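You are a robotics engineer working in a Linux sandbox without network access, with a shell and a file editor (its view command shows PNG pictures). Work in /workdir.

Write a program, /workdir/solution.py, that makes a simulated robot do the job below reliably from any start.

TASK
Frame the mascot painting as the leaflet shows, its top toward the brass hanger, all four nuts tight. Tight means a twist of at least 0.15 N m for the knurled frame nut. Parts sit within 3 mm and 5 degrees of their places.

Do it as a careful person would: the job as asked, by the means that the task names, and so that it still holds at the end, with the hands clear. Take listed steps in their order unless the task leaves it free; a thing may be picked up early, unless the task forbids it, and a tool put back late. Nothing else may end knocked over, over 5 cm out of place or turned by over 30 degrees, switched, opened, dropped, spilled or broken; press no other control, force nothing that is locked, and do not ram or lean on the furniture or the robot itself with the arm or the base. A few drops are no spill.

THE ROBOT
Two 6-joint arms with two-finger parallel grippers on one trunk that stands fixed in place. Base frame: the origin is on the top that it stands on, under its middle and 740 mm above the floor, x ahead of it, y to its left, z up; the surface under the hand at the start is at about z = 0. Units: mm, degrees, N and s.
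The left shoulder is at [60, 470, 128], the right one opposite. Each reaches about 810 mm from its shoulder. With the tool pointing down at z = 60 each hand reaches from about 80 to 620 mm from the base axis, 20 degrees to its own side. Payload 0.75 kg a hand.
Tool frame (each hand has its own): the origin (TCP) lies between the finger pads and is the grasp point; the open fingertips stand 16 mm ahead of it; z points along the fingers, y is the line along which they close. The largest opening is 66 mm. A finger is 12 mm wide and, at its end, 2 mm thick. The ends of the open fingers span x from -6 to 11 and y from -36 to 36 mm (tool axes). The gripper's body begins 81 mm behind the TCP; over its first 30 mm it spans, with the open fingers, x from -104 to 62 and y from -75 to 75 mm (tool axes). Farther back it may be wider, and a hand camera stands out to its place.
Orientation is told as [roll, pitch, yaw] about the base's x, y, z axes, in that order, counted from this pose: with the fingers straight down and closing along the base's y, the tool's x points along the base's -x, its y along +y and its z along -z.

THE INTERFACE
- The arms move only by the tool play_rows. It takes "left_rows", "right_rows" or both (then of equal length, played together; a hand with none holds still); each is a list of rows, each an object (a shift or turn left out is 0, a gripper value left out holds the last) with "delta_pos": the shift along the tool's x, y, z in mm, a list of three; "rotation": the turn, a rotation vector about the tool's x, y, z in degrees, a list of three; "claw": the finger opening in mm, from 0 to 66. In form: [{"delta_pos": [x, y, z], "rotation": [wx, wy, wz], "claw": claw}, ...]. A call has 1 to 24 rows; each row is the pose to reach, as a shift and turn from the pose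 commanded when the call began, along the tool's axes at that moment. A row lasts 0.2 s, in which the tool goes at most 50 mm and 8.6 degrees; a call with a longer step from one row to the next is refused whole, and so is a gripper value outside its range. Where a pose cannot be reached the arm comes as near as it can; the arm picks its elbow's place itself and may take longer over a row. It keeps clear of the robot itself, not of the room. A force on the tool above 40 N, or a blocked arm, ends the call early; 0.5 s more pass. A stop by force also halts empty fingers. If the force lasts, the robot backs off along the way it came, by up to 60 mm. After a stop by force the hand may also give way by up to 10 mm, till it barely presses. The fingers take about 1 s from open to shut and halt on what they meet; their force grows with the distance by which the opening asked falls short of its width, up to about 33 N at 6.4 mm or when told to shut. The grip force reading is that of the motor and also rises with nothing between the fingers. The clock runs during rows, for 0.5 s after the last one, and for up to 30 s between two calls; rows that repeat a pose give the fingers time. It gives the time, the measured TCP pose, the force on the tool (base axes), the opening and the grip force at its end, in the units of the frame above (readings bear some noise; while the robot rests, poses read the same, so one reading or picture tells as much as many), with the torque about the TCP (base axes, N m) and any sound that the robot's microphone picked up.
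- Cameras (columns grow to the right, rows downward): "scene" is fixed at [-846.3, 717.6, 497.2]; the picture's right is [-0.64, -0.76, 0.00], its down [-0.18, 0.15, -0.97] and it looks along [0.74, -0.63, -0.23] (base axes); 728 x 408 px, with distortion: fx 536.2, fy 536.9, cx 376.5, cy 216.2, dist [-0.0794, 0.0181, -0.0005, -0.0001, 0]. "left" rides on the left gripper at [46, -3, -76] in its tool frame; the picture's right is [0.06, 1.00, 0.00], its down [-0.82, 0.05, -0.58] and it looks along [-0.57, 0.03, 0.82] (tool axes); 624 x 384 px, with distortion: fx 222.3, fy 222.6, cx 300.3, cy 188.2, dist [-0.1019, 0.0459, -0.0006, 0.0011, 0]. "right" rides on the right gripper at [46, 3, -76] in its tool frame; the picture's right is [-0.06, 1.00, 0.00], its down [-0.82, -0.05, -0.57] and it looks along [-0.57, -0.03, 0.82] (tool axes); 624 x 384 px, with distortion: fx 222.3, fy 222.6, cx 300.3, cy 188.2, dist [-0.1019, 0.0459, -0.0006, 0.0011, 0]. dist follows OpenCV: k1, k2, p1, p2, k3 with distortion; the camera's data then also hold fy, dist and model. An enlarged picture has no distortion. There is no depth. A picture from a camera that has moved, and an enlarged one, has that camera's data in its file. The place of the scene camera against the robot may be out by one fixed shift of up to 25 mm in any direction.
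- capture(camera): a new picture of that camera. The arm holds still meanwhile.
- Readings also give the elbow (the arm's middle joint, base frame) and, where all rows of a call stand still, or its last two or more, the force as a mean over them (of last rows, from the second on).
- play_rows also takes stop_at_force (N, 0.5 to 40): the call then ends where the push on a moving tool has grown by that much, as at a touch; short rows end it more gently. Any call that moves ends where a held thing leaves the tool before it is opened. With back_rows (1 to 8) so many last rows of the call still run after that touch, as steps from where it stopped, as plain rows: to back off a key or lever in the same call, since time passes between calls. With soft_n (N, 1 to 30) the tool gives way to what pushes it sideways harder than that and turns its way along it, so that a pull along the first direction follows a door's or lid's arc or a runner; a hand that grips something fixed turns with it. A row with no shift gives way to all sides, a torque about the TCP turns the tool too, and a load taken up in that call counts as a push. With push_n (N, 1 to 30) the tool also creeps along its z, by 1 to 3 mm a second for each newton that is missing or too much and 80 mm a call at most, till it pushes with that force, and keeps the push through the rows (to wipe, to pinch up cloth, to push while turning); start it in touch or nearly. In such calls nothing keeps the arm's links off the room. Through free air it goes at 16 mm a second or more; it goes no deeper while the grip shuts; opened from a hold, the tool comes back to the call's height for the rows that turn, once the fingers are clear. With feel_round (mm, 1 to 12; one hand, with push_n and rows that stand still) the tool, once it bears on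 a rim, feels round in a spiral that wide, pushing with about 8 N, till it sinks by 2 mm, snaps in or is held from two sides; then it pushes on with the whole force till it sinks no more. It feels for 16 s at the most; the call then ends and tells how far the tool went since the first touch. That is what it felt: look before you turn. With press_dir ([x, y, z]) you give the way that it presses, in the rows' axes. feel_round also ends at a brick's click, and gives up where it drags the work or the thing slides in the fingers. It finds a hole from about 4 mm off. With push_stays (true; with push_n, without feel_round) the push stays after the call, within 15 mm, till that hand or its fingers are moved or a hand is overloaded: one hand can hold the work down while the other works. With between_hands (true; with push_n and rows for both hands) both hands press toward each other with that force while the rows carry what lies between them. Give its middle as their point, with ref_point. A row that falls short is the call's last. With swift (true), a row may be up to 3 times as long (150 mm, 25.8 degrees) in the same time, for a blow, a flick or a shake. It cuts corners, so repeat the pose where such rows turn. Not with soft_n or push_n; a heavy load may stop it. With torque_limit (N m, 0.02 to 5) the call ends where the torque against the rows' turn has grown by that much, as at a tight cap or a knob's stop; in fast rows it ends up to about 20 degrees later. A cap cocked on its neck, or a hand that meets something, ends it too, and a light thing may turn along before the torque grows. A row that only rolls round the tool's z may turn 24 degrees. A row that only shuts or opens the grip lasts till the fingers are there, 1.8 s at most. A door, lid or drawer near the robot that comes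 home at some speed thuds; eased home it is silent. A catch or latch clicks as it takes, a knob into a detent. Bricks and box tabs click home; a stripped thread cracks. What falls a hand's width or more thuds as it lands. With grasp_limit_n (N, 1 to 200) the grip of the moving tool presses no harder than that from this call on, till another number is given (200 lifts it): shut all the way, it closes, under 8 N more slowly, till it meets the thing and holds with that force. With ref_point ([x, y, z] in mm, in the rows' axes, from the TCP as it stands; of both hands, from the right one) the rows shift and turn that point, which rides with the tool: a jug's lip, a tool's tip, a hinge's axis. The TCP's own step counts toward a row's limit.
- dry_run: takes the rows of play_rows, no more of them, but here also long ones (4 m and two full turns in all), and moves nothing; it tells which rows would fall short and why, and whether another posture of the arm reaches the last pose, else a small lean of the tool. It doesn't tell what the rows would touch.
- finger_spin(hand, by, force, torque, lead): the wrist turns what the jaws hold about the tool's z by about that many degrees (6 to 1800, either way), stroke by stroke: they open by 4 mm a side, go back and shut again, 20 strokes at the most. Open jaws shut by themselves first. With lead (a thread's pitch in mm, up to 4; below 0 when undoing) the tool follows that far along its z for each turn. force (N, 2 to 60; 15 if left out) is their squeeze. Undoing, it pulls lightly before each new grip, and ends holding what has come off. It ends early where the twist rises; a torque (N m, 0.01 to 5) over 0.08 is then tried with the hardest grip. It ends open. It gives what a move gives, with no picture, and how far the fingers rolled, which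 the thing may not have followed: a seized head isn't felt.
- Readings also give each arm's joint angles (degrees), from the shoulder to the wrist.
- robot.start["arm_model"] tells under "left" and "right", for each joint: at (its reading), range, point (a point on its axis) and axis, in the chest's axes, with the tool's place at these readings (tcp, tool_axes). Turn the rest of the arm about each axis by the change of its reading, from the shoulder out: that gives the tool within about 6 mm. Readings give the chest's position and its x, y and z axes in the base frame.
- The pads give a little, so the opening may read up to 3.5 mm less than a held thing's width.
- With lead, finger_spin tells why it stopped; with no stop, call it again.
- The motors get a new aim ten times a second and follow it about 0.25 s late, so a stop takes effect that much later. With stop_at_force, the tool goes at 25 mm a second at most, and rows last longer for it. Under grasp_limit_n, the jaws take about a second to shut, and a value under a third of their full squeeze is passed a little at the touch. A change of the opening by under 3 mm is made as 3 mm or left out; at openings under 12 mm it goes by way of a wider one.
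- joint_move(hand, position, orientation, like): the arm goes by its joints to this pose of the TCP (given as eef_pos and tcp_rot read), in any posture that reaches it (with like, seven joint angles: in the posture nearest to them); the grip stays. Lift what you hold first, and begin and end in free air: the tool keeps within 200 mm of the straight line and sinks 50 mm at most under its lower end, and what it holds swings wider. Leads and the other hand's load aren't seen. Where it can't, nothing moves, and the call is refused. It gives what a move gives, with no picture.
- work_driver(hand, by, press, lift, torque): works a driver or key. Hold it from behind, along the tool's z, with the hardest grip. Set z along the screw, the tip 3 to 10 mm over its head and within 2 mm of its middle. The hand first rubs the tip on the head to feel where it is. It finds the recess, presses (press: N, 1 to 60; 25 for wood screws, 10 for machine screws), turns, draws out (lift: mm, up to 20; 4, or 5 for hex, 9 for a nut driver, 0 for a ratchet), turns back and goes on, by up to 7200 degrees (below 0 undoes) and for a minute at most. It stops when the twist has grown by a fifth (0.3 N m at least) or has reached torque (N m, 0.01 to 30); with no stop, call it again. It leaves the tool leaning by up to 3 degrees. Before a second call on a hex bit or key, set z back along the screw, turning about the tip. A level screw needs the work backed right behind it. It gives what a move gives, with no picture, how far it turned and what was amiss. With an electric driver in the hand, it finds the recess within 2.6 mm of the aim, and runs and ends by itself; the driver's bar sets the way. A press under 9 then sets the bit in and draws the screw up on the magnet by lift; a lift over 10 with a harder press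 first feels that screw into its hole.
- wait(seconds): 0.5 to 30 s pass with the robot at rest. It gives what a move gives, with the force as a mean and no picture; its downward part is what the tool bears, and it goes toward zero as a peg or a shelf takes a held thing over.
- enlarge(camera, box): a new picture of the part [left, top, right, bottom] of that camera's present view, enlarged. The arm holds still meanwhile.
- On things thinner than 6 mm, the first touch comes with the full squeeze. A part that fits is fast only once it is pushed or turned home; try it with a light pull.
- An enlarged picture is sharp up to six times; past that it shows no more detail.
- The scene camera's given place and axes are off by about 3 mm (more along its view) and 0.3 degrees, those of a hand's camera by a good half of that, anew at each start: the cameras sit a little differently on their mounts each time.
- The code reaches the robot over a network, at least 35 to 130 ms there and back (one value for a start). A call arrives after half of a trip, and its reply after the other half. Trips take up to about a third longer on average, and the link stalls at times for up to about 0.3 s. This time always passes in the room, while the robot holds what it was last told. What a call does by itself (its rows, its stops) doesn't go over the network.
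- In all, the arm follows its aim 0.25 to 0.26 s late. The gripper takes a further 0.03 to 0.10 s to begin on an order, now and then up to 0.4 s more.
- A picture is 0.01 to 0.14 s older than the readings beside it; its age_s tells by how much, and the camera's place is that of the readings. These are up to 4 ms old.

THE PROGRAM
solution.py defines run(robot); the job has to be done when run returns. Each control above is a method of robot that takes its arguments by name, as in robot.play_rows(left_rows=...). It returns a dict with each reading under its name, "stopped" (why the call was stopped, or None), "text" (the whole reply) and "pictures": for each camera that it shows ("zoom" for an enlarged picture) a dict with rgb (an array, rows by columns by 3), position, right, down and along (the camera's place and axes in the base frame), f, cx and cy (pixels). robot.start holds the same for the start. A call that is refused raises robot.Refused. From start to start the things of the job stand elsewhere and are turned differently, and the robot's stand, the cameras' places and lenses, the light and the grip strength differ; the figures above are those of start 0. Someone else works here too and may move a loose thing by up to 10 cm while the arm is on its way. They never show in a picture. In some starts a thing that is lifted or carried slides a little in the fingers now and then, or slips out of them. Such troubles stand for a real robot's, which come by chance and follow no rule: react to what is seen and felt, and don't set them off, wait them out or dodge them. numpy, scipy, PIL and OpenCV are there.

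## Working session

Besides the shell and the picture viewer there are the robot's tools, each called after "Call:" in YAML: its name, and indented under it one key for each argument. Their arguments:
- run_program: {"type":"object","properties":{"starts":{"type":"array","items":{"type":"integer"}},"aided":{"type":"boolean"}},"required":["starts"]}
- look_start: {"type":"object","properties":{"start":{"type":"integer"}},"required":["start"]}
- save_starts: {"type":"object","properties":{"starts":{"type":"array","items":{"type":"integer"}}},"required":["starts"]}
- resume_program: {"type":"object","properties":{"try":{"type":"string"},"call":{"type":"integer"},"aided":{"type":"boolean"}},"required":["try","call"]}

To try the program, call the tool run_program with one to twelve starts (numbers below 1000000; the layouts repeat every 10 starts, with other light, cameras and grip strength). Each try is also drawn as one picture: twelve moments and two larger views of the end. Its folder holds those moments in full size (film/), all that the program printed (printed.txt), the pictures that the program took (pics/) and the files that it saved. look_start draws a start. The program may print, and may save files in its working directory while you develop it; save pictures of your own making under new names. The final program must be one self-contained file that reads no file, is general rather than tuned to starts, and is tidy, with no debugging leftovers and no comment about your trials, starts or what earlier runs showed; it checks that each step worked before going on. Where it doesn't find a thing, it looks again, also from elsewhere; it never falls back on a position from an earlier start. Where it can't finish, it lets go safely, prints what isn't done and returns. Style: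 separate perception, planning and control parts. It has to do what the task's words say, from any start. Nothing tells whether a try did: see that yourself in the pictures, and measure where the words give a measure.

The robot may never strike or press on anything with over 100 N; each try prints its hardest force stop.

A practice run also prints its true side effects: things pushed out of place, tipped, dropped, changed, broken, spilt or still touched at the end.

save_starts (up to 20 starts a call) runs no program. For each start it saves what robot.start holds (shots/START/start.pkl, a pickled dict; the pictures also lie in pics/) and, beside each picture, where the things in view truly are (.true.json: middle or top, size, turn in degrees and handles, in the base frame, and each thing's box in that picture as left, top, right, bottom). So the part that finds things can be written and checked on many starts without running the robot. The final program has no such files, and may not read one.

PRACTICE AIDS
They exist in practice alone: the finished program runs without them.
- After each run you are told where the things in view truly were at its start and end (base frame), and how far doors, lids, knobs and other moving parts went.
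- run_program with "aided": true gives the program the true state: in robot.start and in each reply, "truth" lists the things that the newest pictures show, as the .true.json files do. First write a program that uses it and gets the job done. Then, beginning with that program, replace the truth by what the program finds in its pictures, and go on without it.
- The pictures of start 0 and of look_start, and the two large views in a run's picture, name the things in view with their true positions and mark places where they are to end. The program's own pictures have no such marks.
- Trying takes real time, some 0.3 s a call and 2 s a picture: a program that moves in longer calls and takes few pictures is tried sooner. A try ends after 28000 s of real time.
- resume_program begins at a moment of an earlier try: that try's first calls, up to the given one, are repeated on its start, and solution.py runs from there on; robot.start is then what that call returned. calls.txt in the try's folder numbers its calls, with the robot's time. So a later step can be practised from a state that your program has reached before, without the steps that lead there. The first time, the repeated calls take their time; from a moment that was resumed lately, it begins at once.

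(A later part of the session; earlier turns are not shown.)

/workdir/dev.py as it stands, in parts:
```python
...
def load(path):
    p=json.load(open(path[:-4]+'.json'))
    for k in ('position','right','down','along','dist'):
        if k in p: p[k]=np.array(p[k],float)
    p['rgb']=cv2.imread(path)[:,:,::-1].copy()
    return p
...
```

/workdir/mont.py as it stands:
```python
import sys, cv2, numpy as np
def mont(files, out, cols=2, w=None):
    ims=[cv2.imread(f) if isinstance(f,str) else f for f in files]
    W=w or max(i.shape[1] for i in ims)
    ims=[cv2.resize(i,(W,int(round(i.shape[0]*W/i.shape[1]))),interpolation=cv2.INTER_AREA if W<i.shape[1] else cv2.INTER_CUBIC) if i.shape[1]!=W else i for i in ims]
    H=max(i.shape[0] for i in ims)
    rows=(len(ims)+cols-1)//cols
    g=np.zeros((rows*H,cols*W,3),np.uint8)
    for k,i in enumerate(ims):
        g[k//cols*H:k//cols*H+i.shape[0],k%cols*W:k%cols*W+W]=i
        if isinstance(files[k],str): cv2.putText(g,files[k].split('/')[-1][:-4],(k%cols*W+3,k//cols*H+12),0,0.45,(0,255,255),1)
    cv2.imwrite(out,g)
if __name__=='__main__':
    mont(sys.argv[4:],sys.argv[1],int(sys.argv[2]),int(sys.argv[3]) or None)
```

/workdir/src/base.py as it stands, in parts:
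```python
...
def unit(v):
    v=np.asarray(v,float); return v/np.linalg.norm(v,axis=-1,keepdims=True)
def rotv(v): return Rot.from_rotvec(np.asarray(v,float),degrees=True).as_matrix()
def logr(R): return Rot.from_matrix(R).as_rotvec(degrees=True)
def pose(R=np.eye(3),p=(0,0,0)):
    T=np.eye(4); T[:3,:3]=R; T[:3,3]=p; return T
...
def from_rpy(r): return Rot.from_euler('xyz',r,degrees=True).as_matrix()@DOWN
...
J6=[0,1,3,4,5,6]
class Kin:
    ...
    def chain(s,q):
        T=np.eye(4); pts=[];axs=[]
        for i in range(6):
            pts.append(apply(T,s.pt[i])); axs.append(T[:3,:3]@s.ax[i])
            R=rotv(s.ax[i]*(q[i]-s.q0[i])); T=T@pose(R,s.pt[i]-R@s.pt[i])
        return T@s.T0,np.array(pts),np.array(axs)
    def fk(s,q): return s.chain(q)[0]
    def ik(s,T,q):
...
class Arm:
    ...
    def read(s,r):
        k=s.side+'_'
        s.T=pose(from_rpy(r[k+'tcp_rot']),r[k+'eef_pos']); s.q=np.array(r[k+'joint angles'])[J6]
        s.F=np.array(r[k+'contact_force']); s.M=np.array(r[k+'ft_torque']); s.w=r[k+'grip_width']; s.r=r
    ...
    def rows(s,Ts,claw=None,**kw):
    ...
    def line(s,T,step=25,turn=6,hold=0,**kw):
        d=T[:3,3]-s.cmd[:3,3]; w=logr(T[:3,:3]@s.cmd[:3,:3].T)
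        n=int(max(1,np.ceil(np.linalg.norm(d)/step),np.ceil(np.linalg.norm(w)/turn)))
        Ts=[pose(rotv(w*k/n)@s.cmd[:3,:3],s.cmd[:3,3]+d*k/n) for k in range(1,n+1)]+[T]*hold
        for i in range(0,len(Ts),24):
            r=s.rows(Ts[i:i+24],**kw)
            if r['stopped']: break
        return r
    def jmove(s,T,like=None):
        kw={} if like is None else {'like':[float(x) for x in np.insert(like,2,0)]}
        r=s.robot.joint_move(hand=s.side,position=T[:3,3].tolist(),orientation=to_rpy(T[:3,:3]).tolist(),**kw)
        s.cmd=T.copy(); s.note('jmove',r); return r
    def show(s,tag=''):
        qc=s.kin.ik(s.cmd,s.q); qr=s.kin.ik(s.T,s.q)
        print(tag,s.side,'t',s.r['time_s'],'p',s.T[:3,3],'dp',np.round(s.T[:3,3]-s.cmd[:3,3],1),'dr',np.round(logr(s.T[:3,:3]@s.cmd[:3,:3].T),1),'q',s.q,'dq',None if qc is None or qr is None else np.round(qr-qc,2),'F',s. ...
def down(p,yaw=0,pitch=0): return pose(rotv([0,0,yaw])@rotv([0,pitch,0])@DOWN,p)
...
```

```bash
cd /workdir; cat > a2.py <<'EOF'
import sys; sys.path.insert(0,'src')
from base import *
start,log=pickle.load(open('runs/005_start5/log.pkl','rb'))
k=Kin(start,'right')
for what,side,cmd,r,_ in log[-24:]:
    q=np.array(r['right_joint angles'])[J6]; T=pose(from_rpy(r['right_tcp_rot']),r['right_eef_pos'])
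    qc=k.ik(cmd,q); qr=k.ik(T,q); F,p,a=k.chain(qr)
    tau=np.cross(a,F[:3,3]-p)@r['right_contact_force']/1000+a@r['right_ft_torque']
    print(q,qr-q,'err',qr-qc,'tau',tau)
print(np.std([e[3]['left_eef_pos']+e[3]['left_tcp_rot']+e[3]['left_contact_force']+e[3]['left_ft_torque'] for e in log],0))
EOF
python3 a2.py
```

```text
[76.4 14.8 89.2 -1.1 77.3 -3.5] [-0.01 -0.06  0.04 -0.02  0.   -0.01] err [ 0.09  0.97  0.42 -1.11 -0.15  0.24] tau [ 0.27 -0.24 -1.73  0.11 -1.08  0.04]
[76.4 14.7 89.2 -0.9 77.7 -3.5] [-0.01  0.08 -0.05 -0.03  0.07  0.05] err [-0.01  0.74  0.54 -1.11  0.22  0.17] tau [-0.05  0.81  1.15 -0.01  0.37  0.03]
[76.4 14.7 89.1 -0.9 77.7 -3.5] [-0.01  0.03  0.03 -0.02 -0.06  0.04] err [-0.12  0.41  0.73 -1.27  0.01  0.05] tau [ 0.21  0.55  1.79  0.03  0.98 -0.07]
[76.4 14.8 89.1 -0.4 77.7 -3.5] [-0.02 -0.02 -0.   -0.01 -0.04  0.02] err [-0.2   0.28  0.83 -0.88 -0.03 -0.05] tau [-0.06  0.38  2.02 -0.06  1.33 -0.03]
[76.4 15.  88.7 -0.2 78.  -3.5] [-0.07 -0.07  0.08 -0.01 -0.06 -0.06] err [-0.31  0.25  0.66 -0.8   0.19 -0.22] tau [ 0.11  0.38  1.9   0.01  1.12 -0.01]
[76.4 15.  88.7 -0.2 78.  -3.5] [-0.05  0.01 -0.02 -0.02  0.06 -0.04] err [-0.36  0.15  0.7  -0.93  0.24 -0.28] tau [-0.06  0.23  1.73 -0.11  1.11 -0.06]
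[76.4 15.1 88.7 -0.2 77.9 -3.5] [-0.04 -0.04  0.02 -0.01 -0.04 -0.03] err [-0.42  0.02  0.88 -1.04 -0.01 -0.35] tau [-0.01  0.09  1.09 -0.11  0.83 -0.06]
[76.6 15.4 88.5  0.  77.8 -3.4] [-0.02  0.07 -0.   -0.01  0.09  0.05] err [-0.27  0.25  0.79 -0.96 -0.04 -0.25] tau [-0.19  0.43  2.22 -0.22  1.35 -0.1 ]
[76.7 15.6 88.4  0.  77.8 -3.2] [-0.02 -0.    0.01 -0.01  0.05 -0.06] err [-0.24  0.2   0.85 -1.08 -0.14 -0.23] tau [-0.35  0.81  2.19 -0.22  1.2  -0.08]
[76.7 15.8 88.2  0.1 77.9 -3.2] [ 0.01 -0.01  0.08 -0.01 -0.01 -0.05] err [-0.29  0.22  0.85 -1.1  -0.16 -0.3 ] tau [ 0.17  0.51  1.82  0.02  1.08 -0.06]
[77.  16.2 88.   0.3 78.  -2.5] [ 0.02 -0.06  0.07  0.01 -0.04 -0.08] err [-0.15  0.11  1.   -1.18 -0.24  0.16] tau [-0.31  0.26  1.4  -0.22  0.83 -0.09]
[77.1 16.7 87.5  0.9 78.4 -2.5] [ 0.03 -0.    0.09 -0.09  0.    0.03] err [-0.21  0.22  0.86 -0.99  0.05  0.07] tau [ 0.07  0.62  2.11 -0.09  1.18 -0.06]
[76.3 14.7 89.2 -0.9 77.7 -3.4] [ 0.03 -0.01 -0.03 -0.03  0.05 -0.01] err [ 0.04  0.91  0.34 -0.92  0.29  0.33] tau [ 0.1   0.2  -0.31  0.08 -0.34 -0.02]
[76.3 14.7 89.2 -0.9 77.7 -3.4] [ 0.03 -0.01 -0.05 -0.03  0.06 -0.01] err [ 0.14  1.18  0.12 -0.74  0.4   0.45] tau [ 0.06  0.02 -1.05  0.1  -0.77  0.04]
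[76.3 14.4 89.6 -1.  77.2 -3.4] [ 0.02  0.01  0.04 -0.01  0.06  0.01] err [ 0.24  1.17  0.39 -0.64 -0.02  0.59] tau [ 0.27 -0.07 -1.96  0.2  -1.33  0.04]
[76.3 14.4 89.7 -1.  77.2 -3.4] [ 0.02 -0.01 -0.04 -0.01  0.05  0.  ] err [ 0.3   1.33  0.28 -0.52  0.03  0.67] tau [ 0.32  0.78 -0.49  0.22 -0.77  0.07]
[76.3 14.4 89.7 -1.4 77.4 -3.8] [ 0.04 -0.1   0.02 -0.04 -0.05  0.12] err [ 0.4   1.42  0.19 -0.83  0.19  0.46] tau [ 0.    0.7  -0.86  0.1  -1.04  0.08]
[76.3 14.3 89.7 -1.5 77.4 -3.8] [-0.01  0.04 -0.03 -0.05  0.05 -0.01] err [ 0.42  1.64  0.01 -0.82  0.36  0.41] tau [ 0.16  0.21 -1.13  0.14 -0.87  0.09]
[76.  14.2 89.7 -1.5 77.4 -4. ] [ 0.07 -0.01 -0.04 -0.04  0.    0.06] err [ 0.26  1.67 -0.14 -0.69  0.37  0.37] tau [ 0.13  0.66 -1.04  0.17 -1.12  0.03]
[76.  13.9 89.7 -1.6 77.3 -4. ] [-0.03  0.05 -0.   -0.02 -0.   -0.02] err [ 0.23  1.61 -0.25 -0.65  0.33  0.37] tau [ 0.46 -0.16 -1.79  0.29 -1.21  0.04]
[75.8 13.8 89.8 -1.6 77.3 -4.2] [-0.03  0.02 -0.02 -0.02  0.04 -0.02] err [ 0.1   1.66 -0.3  -0.53  0.42  0.25] tau [ 0.02 -0.07 -1.95  0.08 -1.34  0.07]
[75.8 13.5 90.1 -1.8 77.  -4.2] [-0.06  0.01  0.05 -0.01  0.06  0.01] err [ 0.15  1.53 -0.07 -0.6   0.21  0.35] tau [-0.03 -0.47 -2.05 -0.   -1.19  0.05]
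[75.7 13.  90.6 -2.  76.9 -4.2] [ 0.01  0.03 -0.01 -0.   -0.01 -0.08] err [ 0.29  1.5   0.01 -0.5   0.18  0.46] tau [ 0.33 -0.08 -2.16  0.2  -1.44  0.07]
[75.6 12.5 90.9 -2.8 76.8 -4.3] [ 0.06  0.04 -0.05 -0.01  0.05  0.05] err [ 0.41  1.46 -0.07 -1.    0.29  0.69] tau [ 0.   -0.24 -2.06  0.01 -1.29  0.03]
[0.12 0.02 0.11 0.02 0.04 0.   0.57 0.55 0.5  0.02 0.02 0.02]
```

```bash
cd /workdir; cat > src/x.py <<'EOF'
OFF={'right':np.array([0.7,0.8,-0.1,-3.7,0.5,-0.3]),'left':np.array([2.3,-0.3,0.9,-2.2,-3.1,0.6])}
BAND=np.array([.4,.8,-.65,.45,.35,.5])
def true(A): return A.kin.fk(A.kin.ik(A.T,A.q)+OFF[A.side])
def tocmd(A,T,like=None):
    q=A.kin.ik(T,A.q if like is None else like)-OFF[A.side]; return A.kin.fk(q+getattr(A,'bias',0)),q
def go(A,T,**kw): return A.line(tocmd(A,T)[0],**kw)
def jgo(A,T,like):
    C,q=tocmd(A,T,like); print('jgo',q); return A.jmove(C,q)
def settle(A,T,n=2):
    q=tocmd(A,T)[1]
    if not hasattr(A,'bias'): A.bias=np.zeros(6)
    for i in range(n):
        am=np.linspace(2,.6,8)
        A.rows([A.kin.fk(q+A.bias+BAND*am[k]*(-1)**k) for k in range(8)]+[A.kin.fk(q+A.bias)])
        e=q-A.kin.ik(A.T,A.q); A.bias=A.bias+e*(1 if i==0 else .6)
        print(' settle',A.side,e,(true(A)-T)[:3,3],'bias',A.bias,A.F)
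def tool(p,z,x):
    z=unit(z); y=unit(np.cross(z,x)); return pose(np.stack([np.cross(y,z),y,z],1),p)
def projp(p,X):
    d=np.asarray(X,float)-p['position']; z=d@p['along']; x=d@p['right']/z; y=d@p['down']/z
    k=p['dist']; r2=x*x+y*y; f=1+k[0]*r2+k[1]*r2*r2
    return np.array([p['f']*x*f+p['cx'],p['f']*y*f+p['cy']]),p['f']/z
def szoom(robot,X,size,name=None):
    uv,s=projp(SCENE,X); h=size*s/2
    r=robot.enlarge(camera='scene',box=[int(uv[0]-h*1.7),int(max(0,uv[1]-h)),int(uv[0]+h*1.7),int(uv[1]+h)])
    if name: print([t for t in r.get('truth',[]) if name in t['name']])
SCENE={'position': np.array([-155.1, -294.2, 1049.3]), 'right': np.array([ 0.4315, -0.9021,  0.    ]), 'down': np.array([-0.8405, -0.402 , -0.3632]), 'along': np.array([ 0.3277,  0.1567, -0.9317]),'f':414.3,'cx':376.5,'cy':216.2,'dist':[-0.08,0.018]}
EOF
cat > src/e3.py <<'EOF'
def run(robot):
    log=[]; L=Arm(robot,'left',log); R=Arm(robot,'right',log)
    try:
        go(L,down([230,214,230],17),claw=30); settle(L,down([230,214,200],17)); robot.capture(camera='left')
        go(L,down([230,214,158],17),step=10); settle(L,down([230,214,158],17)); robot.capture(camera='left')
        L.rows([L.cmd],claw=0); L.show('grip'); robot.capture(camera='left'); szoom(robot,[230,214,150],250,'mascot')
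        go(L,down([230,214,340],17),step=12); L.show('up'); szoom(robot,[230,214,280],250,'mascot'); print(true(L))
        H=down([180,30,340],-90); go(L,H); settle(L,H); szoom(robot,[180,30,280],250,'mascot')
        G=tool([180,-70,268],[0,1,0],[0,0,-1]); P=G.copy(); P[1,3]-=50
        jgo(R,P,[50,-50,130,-50,-40,50]); R.rows([R.cmd],claw=30); settle(R,P); robot.capture(camera='right'); R.show()
        go(R,G,step=10); settle(R,G); robot.capture(camera='right')
        R.rows([R.cmd],claw=0); R.show('grip'); robot.capture(camera='right'); szoom(robot,[180,-30,280],250,'mascot')
        L.rows([L.cmd],claw=30); szoom(robot,[180,-30,280],250,'mascot')
        go(L,down([180,80,400],-90)); szoom(robot,[180,-30,280],250,'mascot')
        robot.wait(seconds=5); szoom(robot,[180,-30,280],250,'mascot'); print(true(R))
        go(L,down([170,200,330],-90),claw=66)
        Q=tool([160,-50,240],[0,1,0],[-1,0,0]); go(R,Q); R.show()
        Q=tool([160,-50,130],[0,1,0],[-1,0,0]); go(R,Q); settle(R,Q); R.show(); print(true(R)); robot.capture(camera='right')
        szoom(robot,[160,-50,100],300,'mascot')
        go(L,down([160,90,230],-90)); settle(L,down([160,90,230],-90),1); robot.capture(camera='left')
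    finally:
        pickle.dump((robot.start,log),open('log.pkl','wb'))
        print(' '*1500)
EOF
cat src/base.py src/x.py src/e3.py > solution.py
```

```text
(no output)
```

Call:
run_program:
  starts: [5]
  aided: true

```text
start 5: the program crashed; ended at 18 s after 13 calls; force stops 0; side effects: pf art is still touched; picture: runs/006_start5/film.png
truly, at the start (base frame, mm): mascot painting middle [230.0, 214.0, 86.0], turned 17.0 degrees; cream window mount middle [202.0, 306.0, 86.0], turned 17.0 degrees; clear acrylic pane middle [216.0, 260.0, 86.0], turned 17.0 degrees; red picture frame middle [214.0, -181.0, 6.0], turned -77.0 degrees; knurled frame nut middle [74.0, -52.0, 7.0], turned -125.0 degrees; knurled frame nut middle [-31.0, -121.0, 7.0], turned -102.0 degrees; knurled frame nut middle [19.0, -174.0, 7.0], turned -125.0 degrees; knurled frame nut middle [45.0, -287.0, 7.0], turned -55.0 degrees; slotted sheet stand middle [217.0, 258.0, 13.0], turned -73.0 degrees; leaflet middle [475.0, 42.0, 133.0], turned -96.0 degrees; frame back panel middle [174.0, 50.0, 61.0], turned -90.0 degrees
truly, at the end (base frame, mm): mascot painting middle [225.0, 219.0, 265.0], turned 17.0 degrees; cream window mount middle [202.0, 307.0, 86.0], turned 17.0 degrees; clear acrylic pane middle [215.0, 261.0, 86.0], turned 17.0 degrees; red picture frame middle [214.0, -181.0, 6.0], turned -77.0 degrees; knurled frame nut middle [74.0, -52.0, 7.0], turned -125.0 degrees; knurled frame nut middle [-31.0, -121.0, 7.0], turned -102.0 degrees; knurled frame nut middle [19.0, -174.0, 7.0], turned -125.0 degrees; knurled frame nut middle [45.0, -287.0, 7.0], turned -55.0 degrees; slotted sheet stand middle [215.0, 261.0, 13.0], turned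 -73.0 degrees; frame back panel middle [174.0, 50.0, 61.0], turned -90.0 degrees; leaflet middle [475.0, 42.0, 133.0], turned -96.0 degrees
'tilt': 90, 'foot_top_z': [185.0, 345.0]}]
[[ -0.96  -0.29  -0.   227.3 ]
 [ -0.29   0.96   0.01 217.07]
 [  0.     0.01  -1.   337.28]
 [  0.     0.     0.     1.  ]]
                                                                                                                                                                                                                                                                                                                                                                                                                                                                                                                                                                                                                                                                                                                                                                                                                                                                                                                                                                                                                                                                                                                                                                                                                                                                                                                                                                                                                                                                                                                                                            
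Traceback (most recent call last):
  File "solution.py", line 112, in run
    H=down([180,30,340],-90); go(L,H); settle(L,H); szoom(robot,[180,30,280],250,'mascot')
                              ~~^^^^^
  File "solution.py", line 83, in go
    def go(A,T,**kw): return A.line(tocmd(A,T)[0],**kw)
                                    ~~~~~^^^^^
  File "solution.py", line 82, in tocmd
    q=A.kin.ik(T,A.q if like is None else like)-OFF[A.side]; return A.kin.fk(q+getattr(A,'bias',0)),q
      ~~~~~~~~~~~~~~~~~~~~~~~~~~~~~~~~~~~~~~~~~^~~~~~~~~~~~
TypeError: unsupported operand type(s) for -: 'NoneType' and 'float'
```

```bash
cd /workdir; D=$(ls -d runs/* | tail -1); cut -c1-200 $D/printed.txt | sed "s/'name': //; s/'size': [^]]*], //"; python3 mont.py pics/m.png 3 520 $(ls $D/pics/*.png | tail -n +4)
```

```text
 settle left [-0.21 -0.15 -0.21  0.57 -0.04 -0.23] [ 0.25  1.15 -1.89] bias [-0.21 -0.15 -0.21  0.57 -0.04 -0.23] [ 0.2  0.1 -0.8]
 settle left [-0.13 -0.08  0.1   0.07 -0.15 -0.11] [-0.38 -0.22  0.08] bias [-0.29 -0.2  -0.15  0.61 -0.13 -0.29] [-0.9  0.5  0.2]
 settle left [ 0.16 -0.05  0.22 -0.12  0.17  0.2 ] [ 1.31 -1.16  0.85] bias [-0.13 -0.25  0.07  0.49  0.04 -0.09] [ 2.2 -2.1  0.2]
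 settle left [ 0.08  0.1  -0.07 -0.    0.25  0.01] [ 0.64 -0.14  0.15] bias [-0.08 -0.19  0.02  0.49  0.19 -0.09] [ 0.8 -1.4  0.8]
grip left t 14.1 p [230.3 222.2 161.6] dp [ 1.1  0.6 -0.7] dr [ 0.4 -0.3 -0.1] q [ 54.   -7.8 111.8   2.3  78.6  72.7] dq [ 0.08  0.18 -0.06 -0.48  0.05  0.11] F [-1.   0.5 -0.3] w 2.4
[{'mascot painting', 'centre': [230.0, 214.0, 86.0], 'yaw': 17.0, 'tilt': 89, 'foot_top_z': [6.0, 166.0]}]
up left t 18.0 p [226.8 226.6 340.5] dp [-1.   2.5 -3.6] dr [ 0.8 -0.1  0.3] q [ 54.2  -6.4  75.6   2.2 114.   73. ] dq [ 0.23 -0.37  1.14 -0.57 -0.17  0.3 ] F [-3.4  4.4 -6.3] w 2.2
[{'mascot painting', 'centre': [225.0, 219.0, 265.0], 'yaw': 17.0, 'tilt': 90, 'foot_top_z': [185.0, 345.0]}]
[[ -0.96  -0.29  -0.   227.3 ]
 [ -0.29   0.96   0.01 217.07]
 [  0.     0.01  -1.   337.28]
 [  0.     0.     0.     1.  ]]
                                                                                                                                                                                                        
Traceback (most recent call last):
  File "solution.py", line 112, in run
    H=down([180,30,340],-90); go(L,H); settle(L,H); szoom(robot,[180,30,280],250,'mascot')
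                              ~~^^^^^
  File "solution.py", line 83, in go
    def go(A,T,**kw): return A.line(tocmd(A,T)[0],**kw)
                                    ~~~~~^^^^^
  File "solution.py", line 82, in tocmd
    q=A.kin.ik(T,A.q if like is None else like)-OFF[A.side]; return A.kin.fk(q+getattr(A,'bias',0)),q
      ~~~~~~~~~~~~~~~~~~~~~~~~~~~~~~~~~~~~~~~~~^~~~~~~~~~~~
TypeError: unsupported operand type(s) for -: 'NoneType' and 'float'
```

View /workdir/pics/m.png

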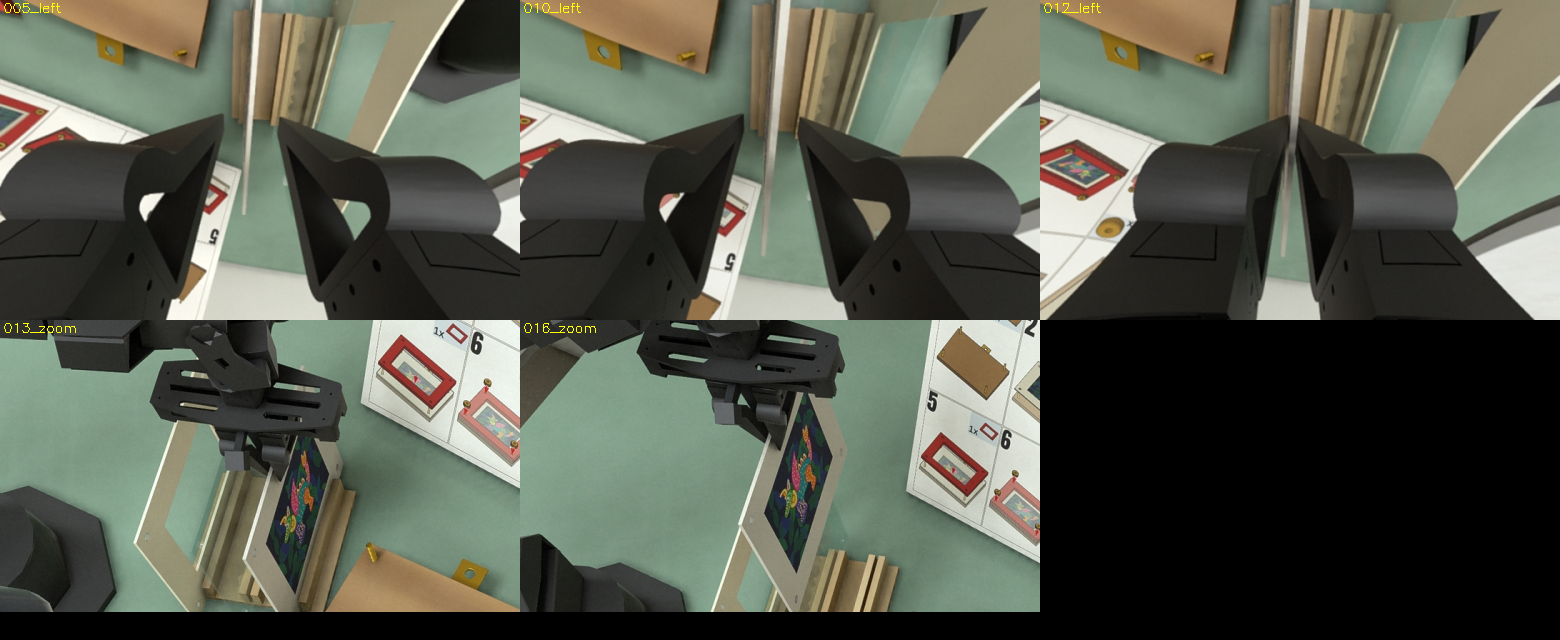

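```bash
cd /workdir; cat > k1.py <<'EOF'
exec(open('src/base.py').read()); exec(open('src/x.py').read())
st=pickle.load(open('shots/5/start.pkl','rb')); KR=Kin(st,'right'); KL=Kin(st,'left')
def path(K,q,A,B,n=6):
    w=logr(B[:3,:3]@A[:3,:3].T)
    for k in range(1,n*5+1):
        T=pose(rotv(w*k/n/5)@A[:3,:3],A[:3,3]+(B-A)[:3,3]*k/n/5); q=K.ik(T,q)
        if k%10==0: print('   ',q)
    return q
c=np.array([200,0,290.]); zl=unit([0,-1,-1]); zr=unit([0,1,-1])
H=tool(c-72*zl,zl,zr); print('L',KL.ik(H,[60,-20,80,0,60,0]))
G=tool(c-100*zr,zr,zl); q=KR.ik(G,[60,-20,80,0,60,0]); print('R',q)
for y0 in (50,-50):
    Q=tool([160,y0-100,200],[0,1,0],[-1,0,0]); q1=path(KR,q,G,Q)
    path(KR,q1,Q,tool([160,y0-100,80],[0,1,-.08],[-1,0,0]),2)
EOF
python3 k1.py
cat > src/e3.py <<'EOF'
def run(robot):
    log=[]; L=Arm(robot,'left',log); R=Arm(robot,'right',log)
    try:
        c=np.array([200,0,290.]); zl=unit([0,-1,-1]); zr=unit([0,1,-1])
        L.jmove(L.T,L.q)
        H=tool(c-72*zl,zl,zr); go(L,H); settle(L,H); szoom(robot,c,250,'mascot')
        G=tool(c-98*zr,zr,zl); P=tool(c-150*zr,zr,zl)
        jgo(R,P,[60,-20,80,20,60,0]); R.rows([R.cmd],claw=30); settle(R,P); robot.capture(camera='right'); R.show()
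        go(R,G,step=10); settle(R,G); robot.capture(camera='right'); robot.capture(camera='left')
        R.rows([R.cmd],claw=0); R.show('grip'); robot.capture(camera='right'); szoom(robot,c,250,'mascot')
        L.rows([L.cmd],claw=30)
        go(L,tool(c-140*zl,zl,zr)); szoom(robot,c,250,'mascot')
        print(true(R))
        go(L,down([170,230,330],-90),claw=66)
        Q=tool([160,-50,220],[0,1,0],[-1,0,0]); go(R,Q); R.show()
        Q=tool([160,-50,130],[0,1,0],[-1,0,0]); go(R,Q); settle(R,Q); R.show(); print(true(R)); robot.capture(camera='right')
        szoom(robot,[160,-50,100],300,'mascot')
        go(L,down([160,90,250],-90)); settle(L,down([160,90,250],-90),1); robot.capture(camera='left'); robot.capture(camera='scene')
    finally:
        pickle.dump((robot.start,log),open('log.pkl','wb'))
        print('\n'*1500)
EOF
cat src/base.py src/x.py src/e3.py > solution.py
cat > last.sh <<'EOF'
D=$(ls -d runs/* | tail -1); grep -v '^\s*$' $D/printed.txt | cut -c1-${W:-200} | sed "s/'name': //; s/'size': [^]]*], //" | tail -n ${N:-100}
EOF
```

```text
L [ 63.26  -8.39  89.04  21.66  59.49 -31.07]
R [ 61.52 -10.96  87.84  22.08  63.64 -31.26]
    [ 56.66 -14.21 109.01  52.4   47.91 -31.93]
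    [ 57.31 -12.4  128.45  99.01  40.41 -51.3 ]
    [ 65.6   -1.97 142.   149.32  54.21 -70.91]
    [ 65.66  21.38 143.61 154.33  71.82 -83.58]
    [ 52.56 -19.37 113.66  53.81  51.49 -34.62]
    [ 47.44 -22.97 137.68  92.52  49.14 -48.14]
    [ 50.28 -17.55 158.22 132.9   60.85 -62.37]
    [ 50.44  17.68 160.59 140.29  84.1  -88.93]
```

Call:
resume_program:
  try: "006_start5"
  call: 13
  aided: true

```text
start 5: the program ran to its end; ended at 63 s after 32 calls; force stops 0; side effects: pf art is still touched; picture: runs/007_start5/film.png
truly, at the start (base frame, mm): mascot painting middle [230.0, 214.0, 86.0], turned 17.0 degrees; cream window mount middle [202.0, 306.0, 86.0], turned 17.0 degrees; clear acrylic pane middle [216.0, 260.0, 86.0], turned 17.0 degrees; red picture frame middle [214.0, -181.0, 6.0], turned -77.0 degrees; knurled frame nut middle [74.0, -52.0, 7.0], turned -125.0 degrees; knurled frame nut middle [-31.0, -121.0, 7.0], turned -102.0 degrees; knurled frame nut middle [19.0, -174.0, 7.0], turned -125.0 degrees; knurled frame nut middle [45.0, -287.0, 7.0], turned -55.0 degrees; slotted sheet stand middle [217.0, 258.0, 13.0], turned -73.0 degrees; leaflet middle [475.0, 42.0, 133.0], turned -96.0 degrees; frame back panel middle [174.0, 50.0, 61.0], turned -90.0 degrees
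truly, at the end (base frame, mm): mascot painting middle [150.0, 51.0, 137.0], turned -87.0 degrees; cream window mount middle [202.0, 307.0, 86.0], turned 17.0 degrees; clear acrylic pane middle [215.0, 261.0, 86.0], turned 17.0 degrees; red picture frame middle [214.0, -181.0, 6.0], turned -77.0 degrees; knurled frame nut middle [74.0, -52.0, 7.0], turned -125.0 degrees; knurled frame nut middle [-31.0, -121.0, 7.0], turned -102.0 degrees; knurled frame nut middle [19.0, -174.0, 7.0], turned -125.0 degrees; knurled frame nut middle [45.0, -287.0, 7.0], turned -55.0 degrees; frame back panel middle [174.0, 50.0, 61.0], turned -90.0 degrees; slotted sheet stand middle [215.0, 261.0, 13.0], turned -73.0 degrees; leaflet middle [475.0, 42.0, 133.0], turned -96.0 degrees
 231.3] dp [ 2.8 -0.7 -5.9] dr [-1.2 -0.  -0.2] q [ 64.3  -6.7 140.2 150.4  48.8 -66.9] dq [-0.5   0.33  0.11 -0.71 -0.61  0.19] F [1.7 0.2 1.8] w 2.2
 settle right [ 0.31 -0.42  0.24  0.12  0.13 -0.11] [ 2.44  0.52 -2.35] bias [ 0.27 -1.06 -0.51  0.21  0.06  0.11] [2.1 0.  0.2]
 settle right [-0.17  0.12  0.08 -0.03  0.41 -0.19] [-0.73  0.65 -0.06] bias [ 0.17 -0.99 -0.46  0.2   0.31 -0.  ] [ 0.1 -0.8 -0.3]
 right t 58.2 p [176.3 -51.6 135.6] dp [ -0.3  -1.8 -11.1] dr [-1.7  0.6 -0. ] q [ 65.   12.2 144.2 157.4  68.5 -79.7] dq [-0.1   0.94  0.43 -0.18 -0.47  0.08] F [ 0.1 -0.8 -0.3] w 2.2
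[[ -1.     0.    -0.   159.27]
 [ -0.     0.     1.   -49.35]
 [  0.     1.    -0.   129.94]
 [  0.     0.     0.     1.  ]]
[{'name': 'mascot painting', 'centre': [151.0, 51.0, 137.0], 'size': [200.0, 160.0, 3.0], 'yaw': -88.0, 'tilt': 0, 'foot_top_z': [134.0, 139.0]}]
 settle left [-0.16 -0.05 -0.15 -0.23  0.57  0.19] [-1.41 -2.08 -1.14] bias [-0.04 -0.85 -0.95  0.14  0.26  0.17] [-0.3 -1.1 -1.6]
```

```bash
cd /workdir; . last.sh; ls $D/pics | head -4; python3 mont.py pics/m.png 3 520 $(ls $D/pics/*.png | tail -n 11)
```

```text
 settle left [ 0.27 -0.87 -0.82  0.24 -0.31  0.08] [  2.77   0.07 -13.55] bias [ 0.27 -0.87 -0.82  0.24 -0.31  0.08] [-1.1  3.2 -4.1]
 settle left [-0.25  0.11  0.03  0.22  0.   -0.17] [-1.45 -0.05  0.82] bias [ 0.12 -0.8  -0.8   0.37 -0.31 -0.02] [ 0.   1.2 -2.4]
[{'mascot painting', 'centre': [201.0, -2.0, 293.0], 'yaw': -91.0, 'tilt': 91, 'foot_top_z': [166.0, 421.0]}]
jgo [ 57.15 -15.46  84.48  27.04  71.1  -31.48]
 settle right [ 0.22 -0.63 -0.79  0.06 -0.1   0.44] [  2.64   1.13 -10.04] bias [ 0.22 -0.63 -0.79  0.06 -0.1   0.44] [ 0.4  0.2 -0.8]
 settle right [-0.43 -0.21  0.33  0.26 -0.06 -0.57] [-1.48  1.63  0.42] bias [-0.03 -0.76 -0.59  0.21 -0.13  0.09] [ 0.   0.2 -1.9]
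 right t 35.8 p [ 191.5 -104.   407. ] dp [ 1.4  3.2 -9.6] dr [-1.4  0.6  0.1] q [ 57.6 -15.3  84.2  26.8  71.1 -30.9] dq [ 0.21  0.85  0.46 -0.31  0.16  0.14] F [ 0.   0.2 -1.9] w 29.9
 settle right [-0.13  0.04 -0.2   0.24  0.07  0.01] [-0.35 -0.18 -1.25] bias [-0.17 -0.72 -0.79  0.45 -0.06  0.1 ] [ 0.5 -1.2 -1.2]
 settle right [ 0.22  0.12  0.07 -0.6  -0.02  0.21] [-0.28 -0.22  2.01] bias [-0.04 -0.65 -0.75  0.1  -0.07  0.23] [-1.3  0.  -1.8]
grip right t 43.5 p [194.1 -69.1 372.2] dp [ 0.7  1.5 -9.5] dr [-1.1  0.6  0.2] q [ 60.7 -11.6  87.8  26.4  62.9 -31.1] dq [-0.05  0.6   0.71  0.17  0.1  -0.25] F [-1.1 -0.4  0.3] w 2.4
[{'mascot painting', 'centre': [199.0, -3.0, 295.0], 'yaw': -91.0, 'tilt': 91, 'foot_top_z': [167.0, 422.0]}]
[{'mascot painting', 'centre': [198.0, -3.0, 295.0], 'yaw': -90.0, 'tilt': 90, 'foot_top_z': [167.0, 422.0]}]
[[ -0.    -1.    -0.   199.63]
 [ -0.7   -0.     0.71 -69.51]
 [ -0.71   0.01  -0.7  361.4 ]
 [  0.     0.     0.     1.  ]]
 right t 52.1 p [178.2 -52.6 231.3] dp [ 2.8 -0.7 -5.9] dr [-1.2 -0.  -0.2] q [ 64.3  -6.7 140.2 150.4  48.8 -66.9] dq [-0.5   0.33  0.11 -0.71 -0.61  0.19] F [1.7 0.2 1.8] w 2.2
 settle right [ 0.31 -0.42  0.24  0.12  0.13 -0.11] [ 2.44  0.52 -2.35] bias [ 0.27 -1.06 -0.51  0.21  0.06  0.11] [2.1 0.  0.2]
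 settle right [-0.17  0.12  0.08 -0.03  0.41 -0.19] [-0.73  0.65 -0.06] bias [ 0.17 -0.99 -0.46  0.2   0.31 -0.  ] [ 0.1 -0.8 -0.3]
 right t 58.2 p [176.3 -51.6 135.6] dp [ -0.3  -1.8 -11.1] dr [-1.7  0.6 -0. ] q [ 65.   12.2 144.2 157.4  68.5 -79.7] dq [-0.1   0.94  0.43 -0.18 -0.47  0.08] F [ 0.1 -0.8 -0.3] w 2.2
[[ -1.     0.    -0.   159.27]
 [ -0.     0.     1.   -49.35]
 [  0.     1.    -0.   129.94]
 [  0.     0.     0.     1.  ]]
[{'mascot painting', 'centre': [151.0, 51.0, 137.0], 'yaw': -88.0, 'tilt': 0, 'foot_top_z': [134.0, 139.0]}]
 settle left [-0.16 -0.05 -0.15 -0.23  0.57  0.19] [-1.41 -2.08 -1.14] bias [-0.04 -0.85 -0.95  0.14  0.26  0.17] [-0.3 -1.1 -1.6]
017_zoom.json
017_zoom.png
023_zoom.json
023_zoom.png
```

View /workdir/pics/m.png

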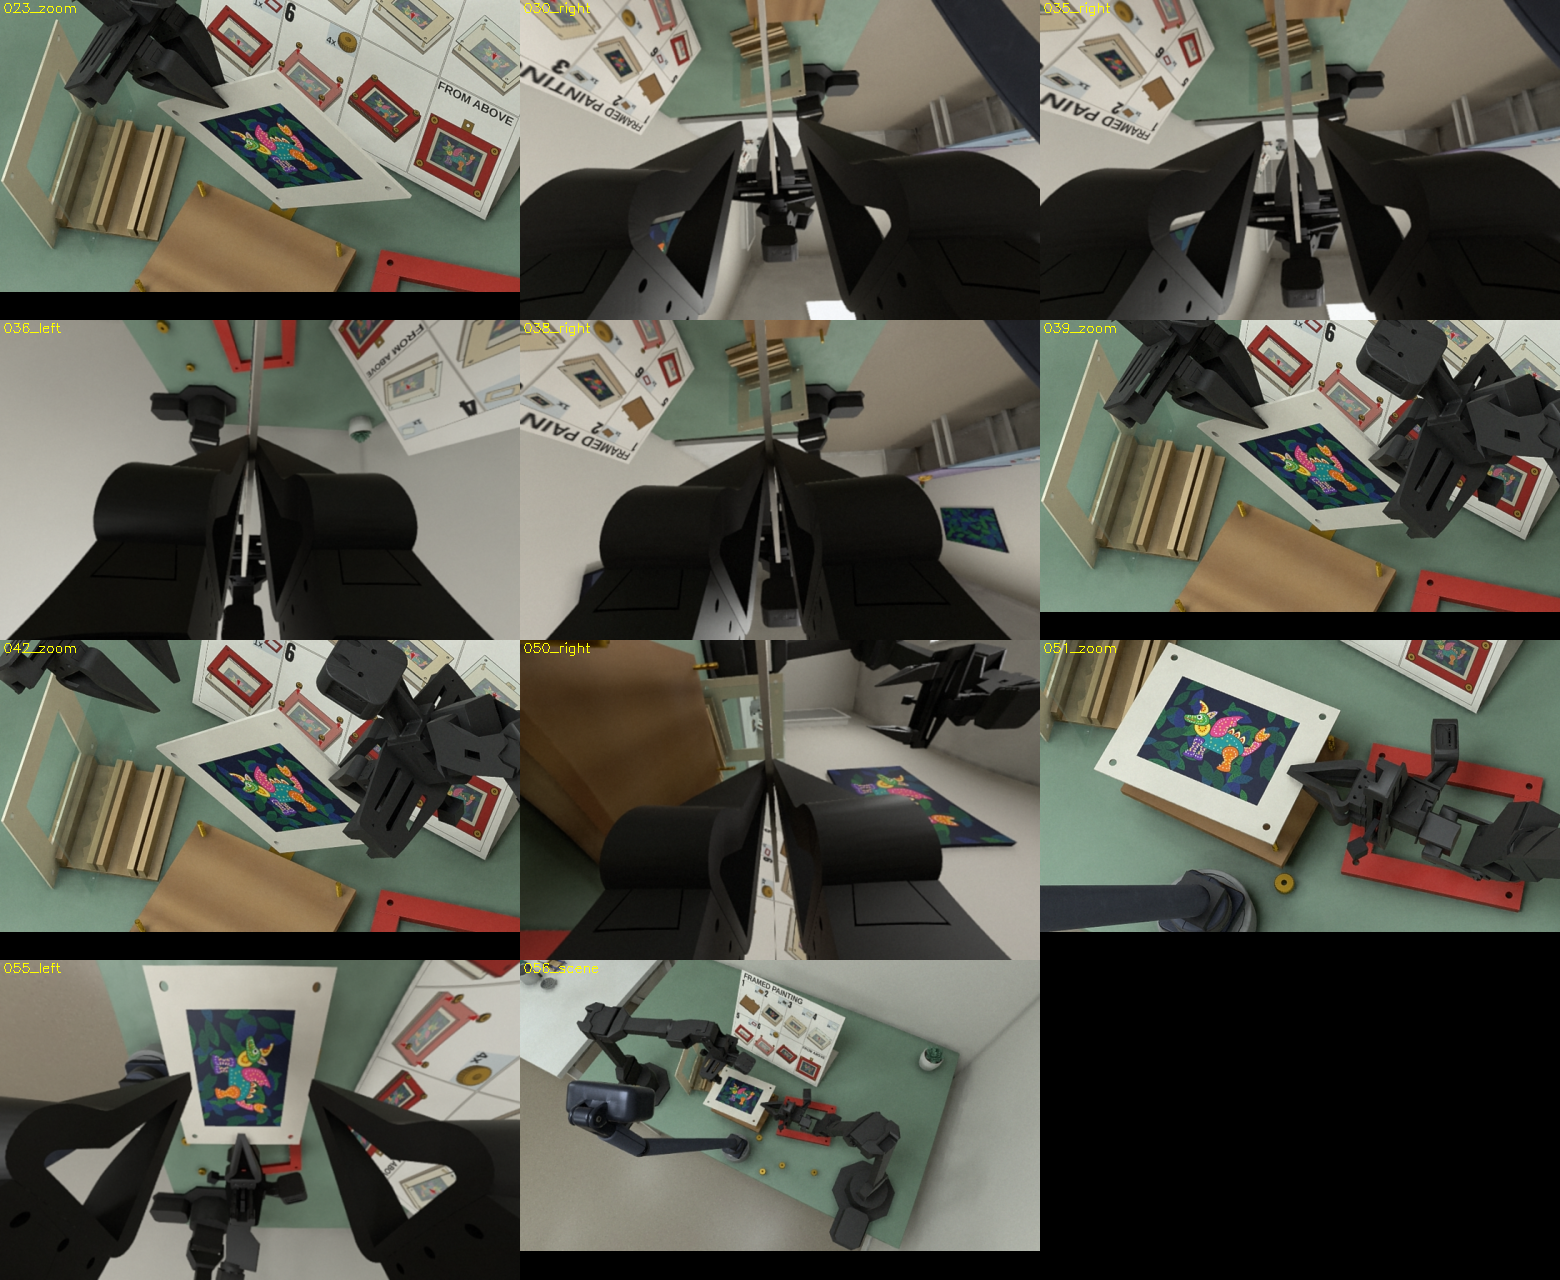

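```bash
cd /workdir; cat > src/e4.py <<'EOF'
def run(robot):
    log=[]; L=Arm(robot,'left',log); R=Arm(robot,'right',log); truth={}
    def cap(A,tag):
        r=robot.capture(camera=A.side); log.append(('cap',A.side,A.T.copy(),A.q.copy(),r['pictures'][A.side],tag,A.cmd.copy()))
        for t in r['truth']: truth[t['name'],tuple(t['centre'])]=t
    def view(A,T,tag): A.line(T,step=45,turn=8.3,hold=1); cap(A,tag)
    try:
        L.line(down([250,330,320],0),step=45)
        for x in (270,140,10): view(R,down([x,-250,330],0),'survey')
        y0=[t for t in truth.values() if 'panel' in t['name']][0]['centre'][1]
        for p,yaw,pitch in [([130,-20,230],0,0),([160,-60,180],90,0),([200,-30,220],170,0),([160,-190,250],90,-25)]:
            view(R,down(np.add(p,[0,y0,0]),yaw,pitch),'cal')
        view(R,tool([190,y0-130,190],[0,1,-.6],[-1,0,0]),'cal')
        view(R,tool([130,y0-130,140],[0,1,-.15],[-1,0,0]),'cal')
        R.line(tool([190,y0-130,220],[0,1,-.6],[-1,0,0]),step=45,turn=8.3); R.line(down([200,-280,280],60),step=45,turn=8.3)
        for p,yaw in [([110,240,330],0),([170,320,320],-90)]: view(L,down(p,yaw),'stand')
        for p,yaw,pitch in [([250,200,300],-115,-20),([200,30,230],-170,0),([160,50,230],-90,0),([130,30,230],0,0)]:
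            view(L,down(np.add(p,[0,y0,0]),yaw,pitch),'cal')
        for n in ('mascot','clear','cream'):
            t=[t for t in truth.values() if n in t['name']][0]
            view(L,down(t['centre'][:2]+[215],t['yaw']),n)
    finally:
        pickle.dump((robot.start,log,list(truth.values())),open('log.pkl','wb'))
        print('\n'*1500)
EOF
cat src/base.py src/x.py src/e4.py > solution.py
```

```text
(no output)
```

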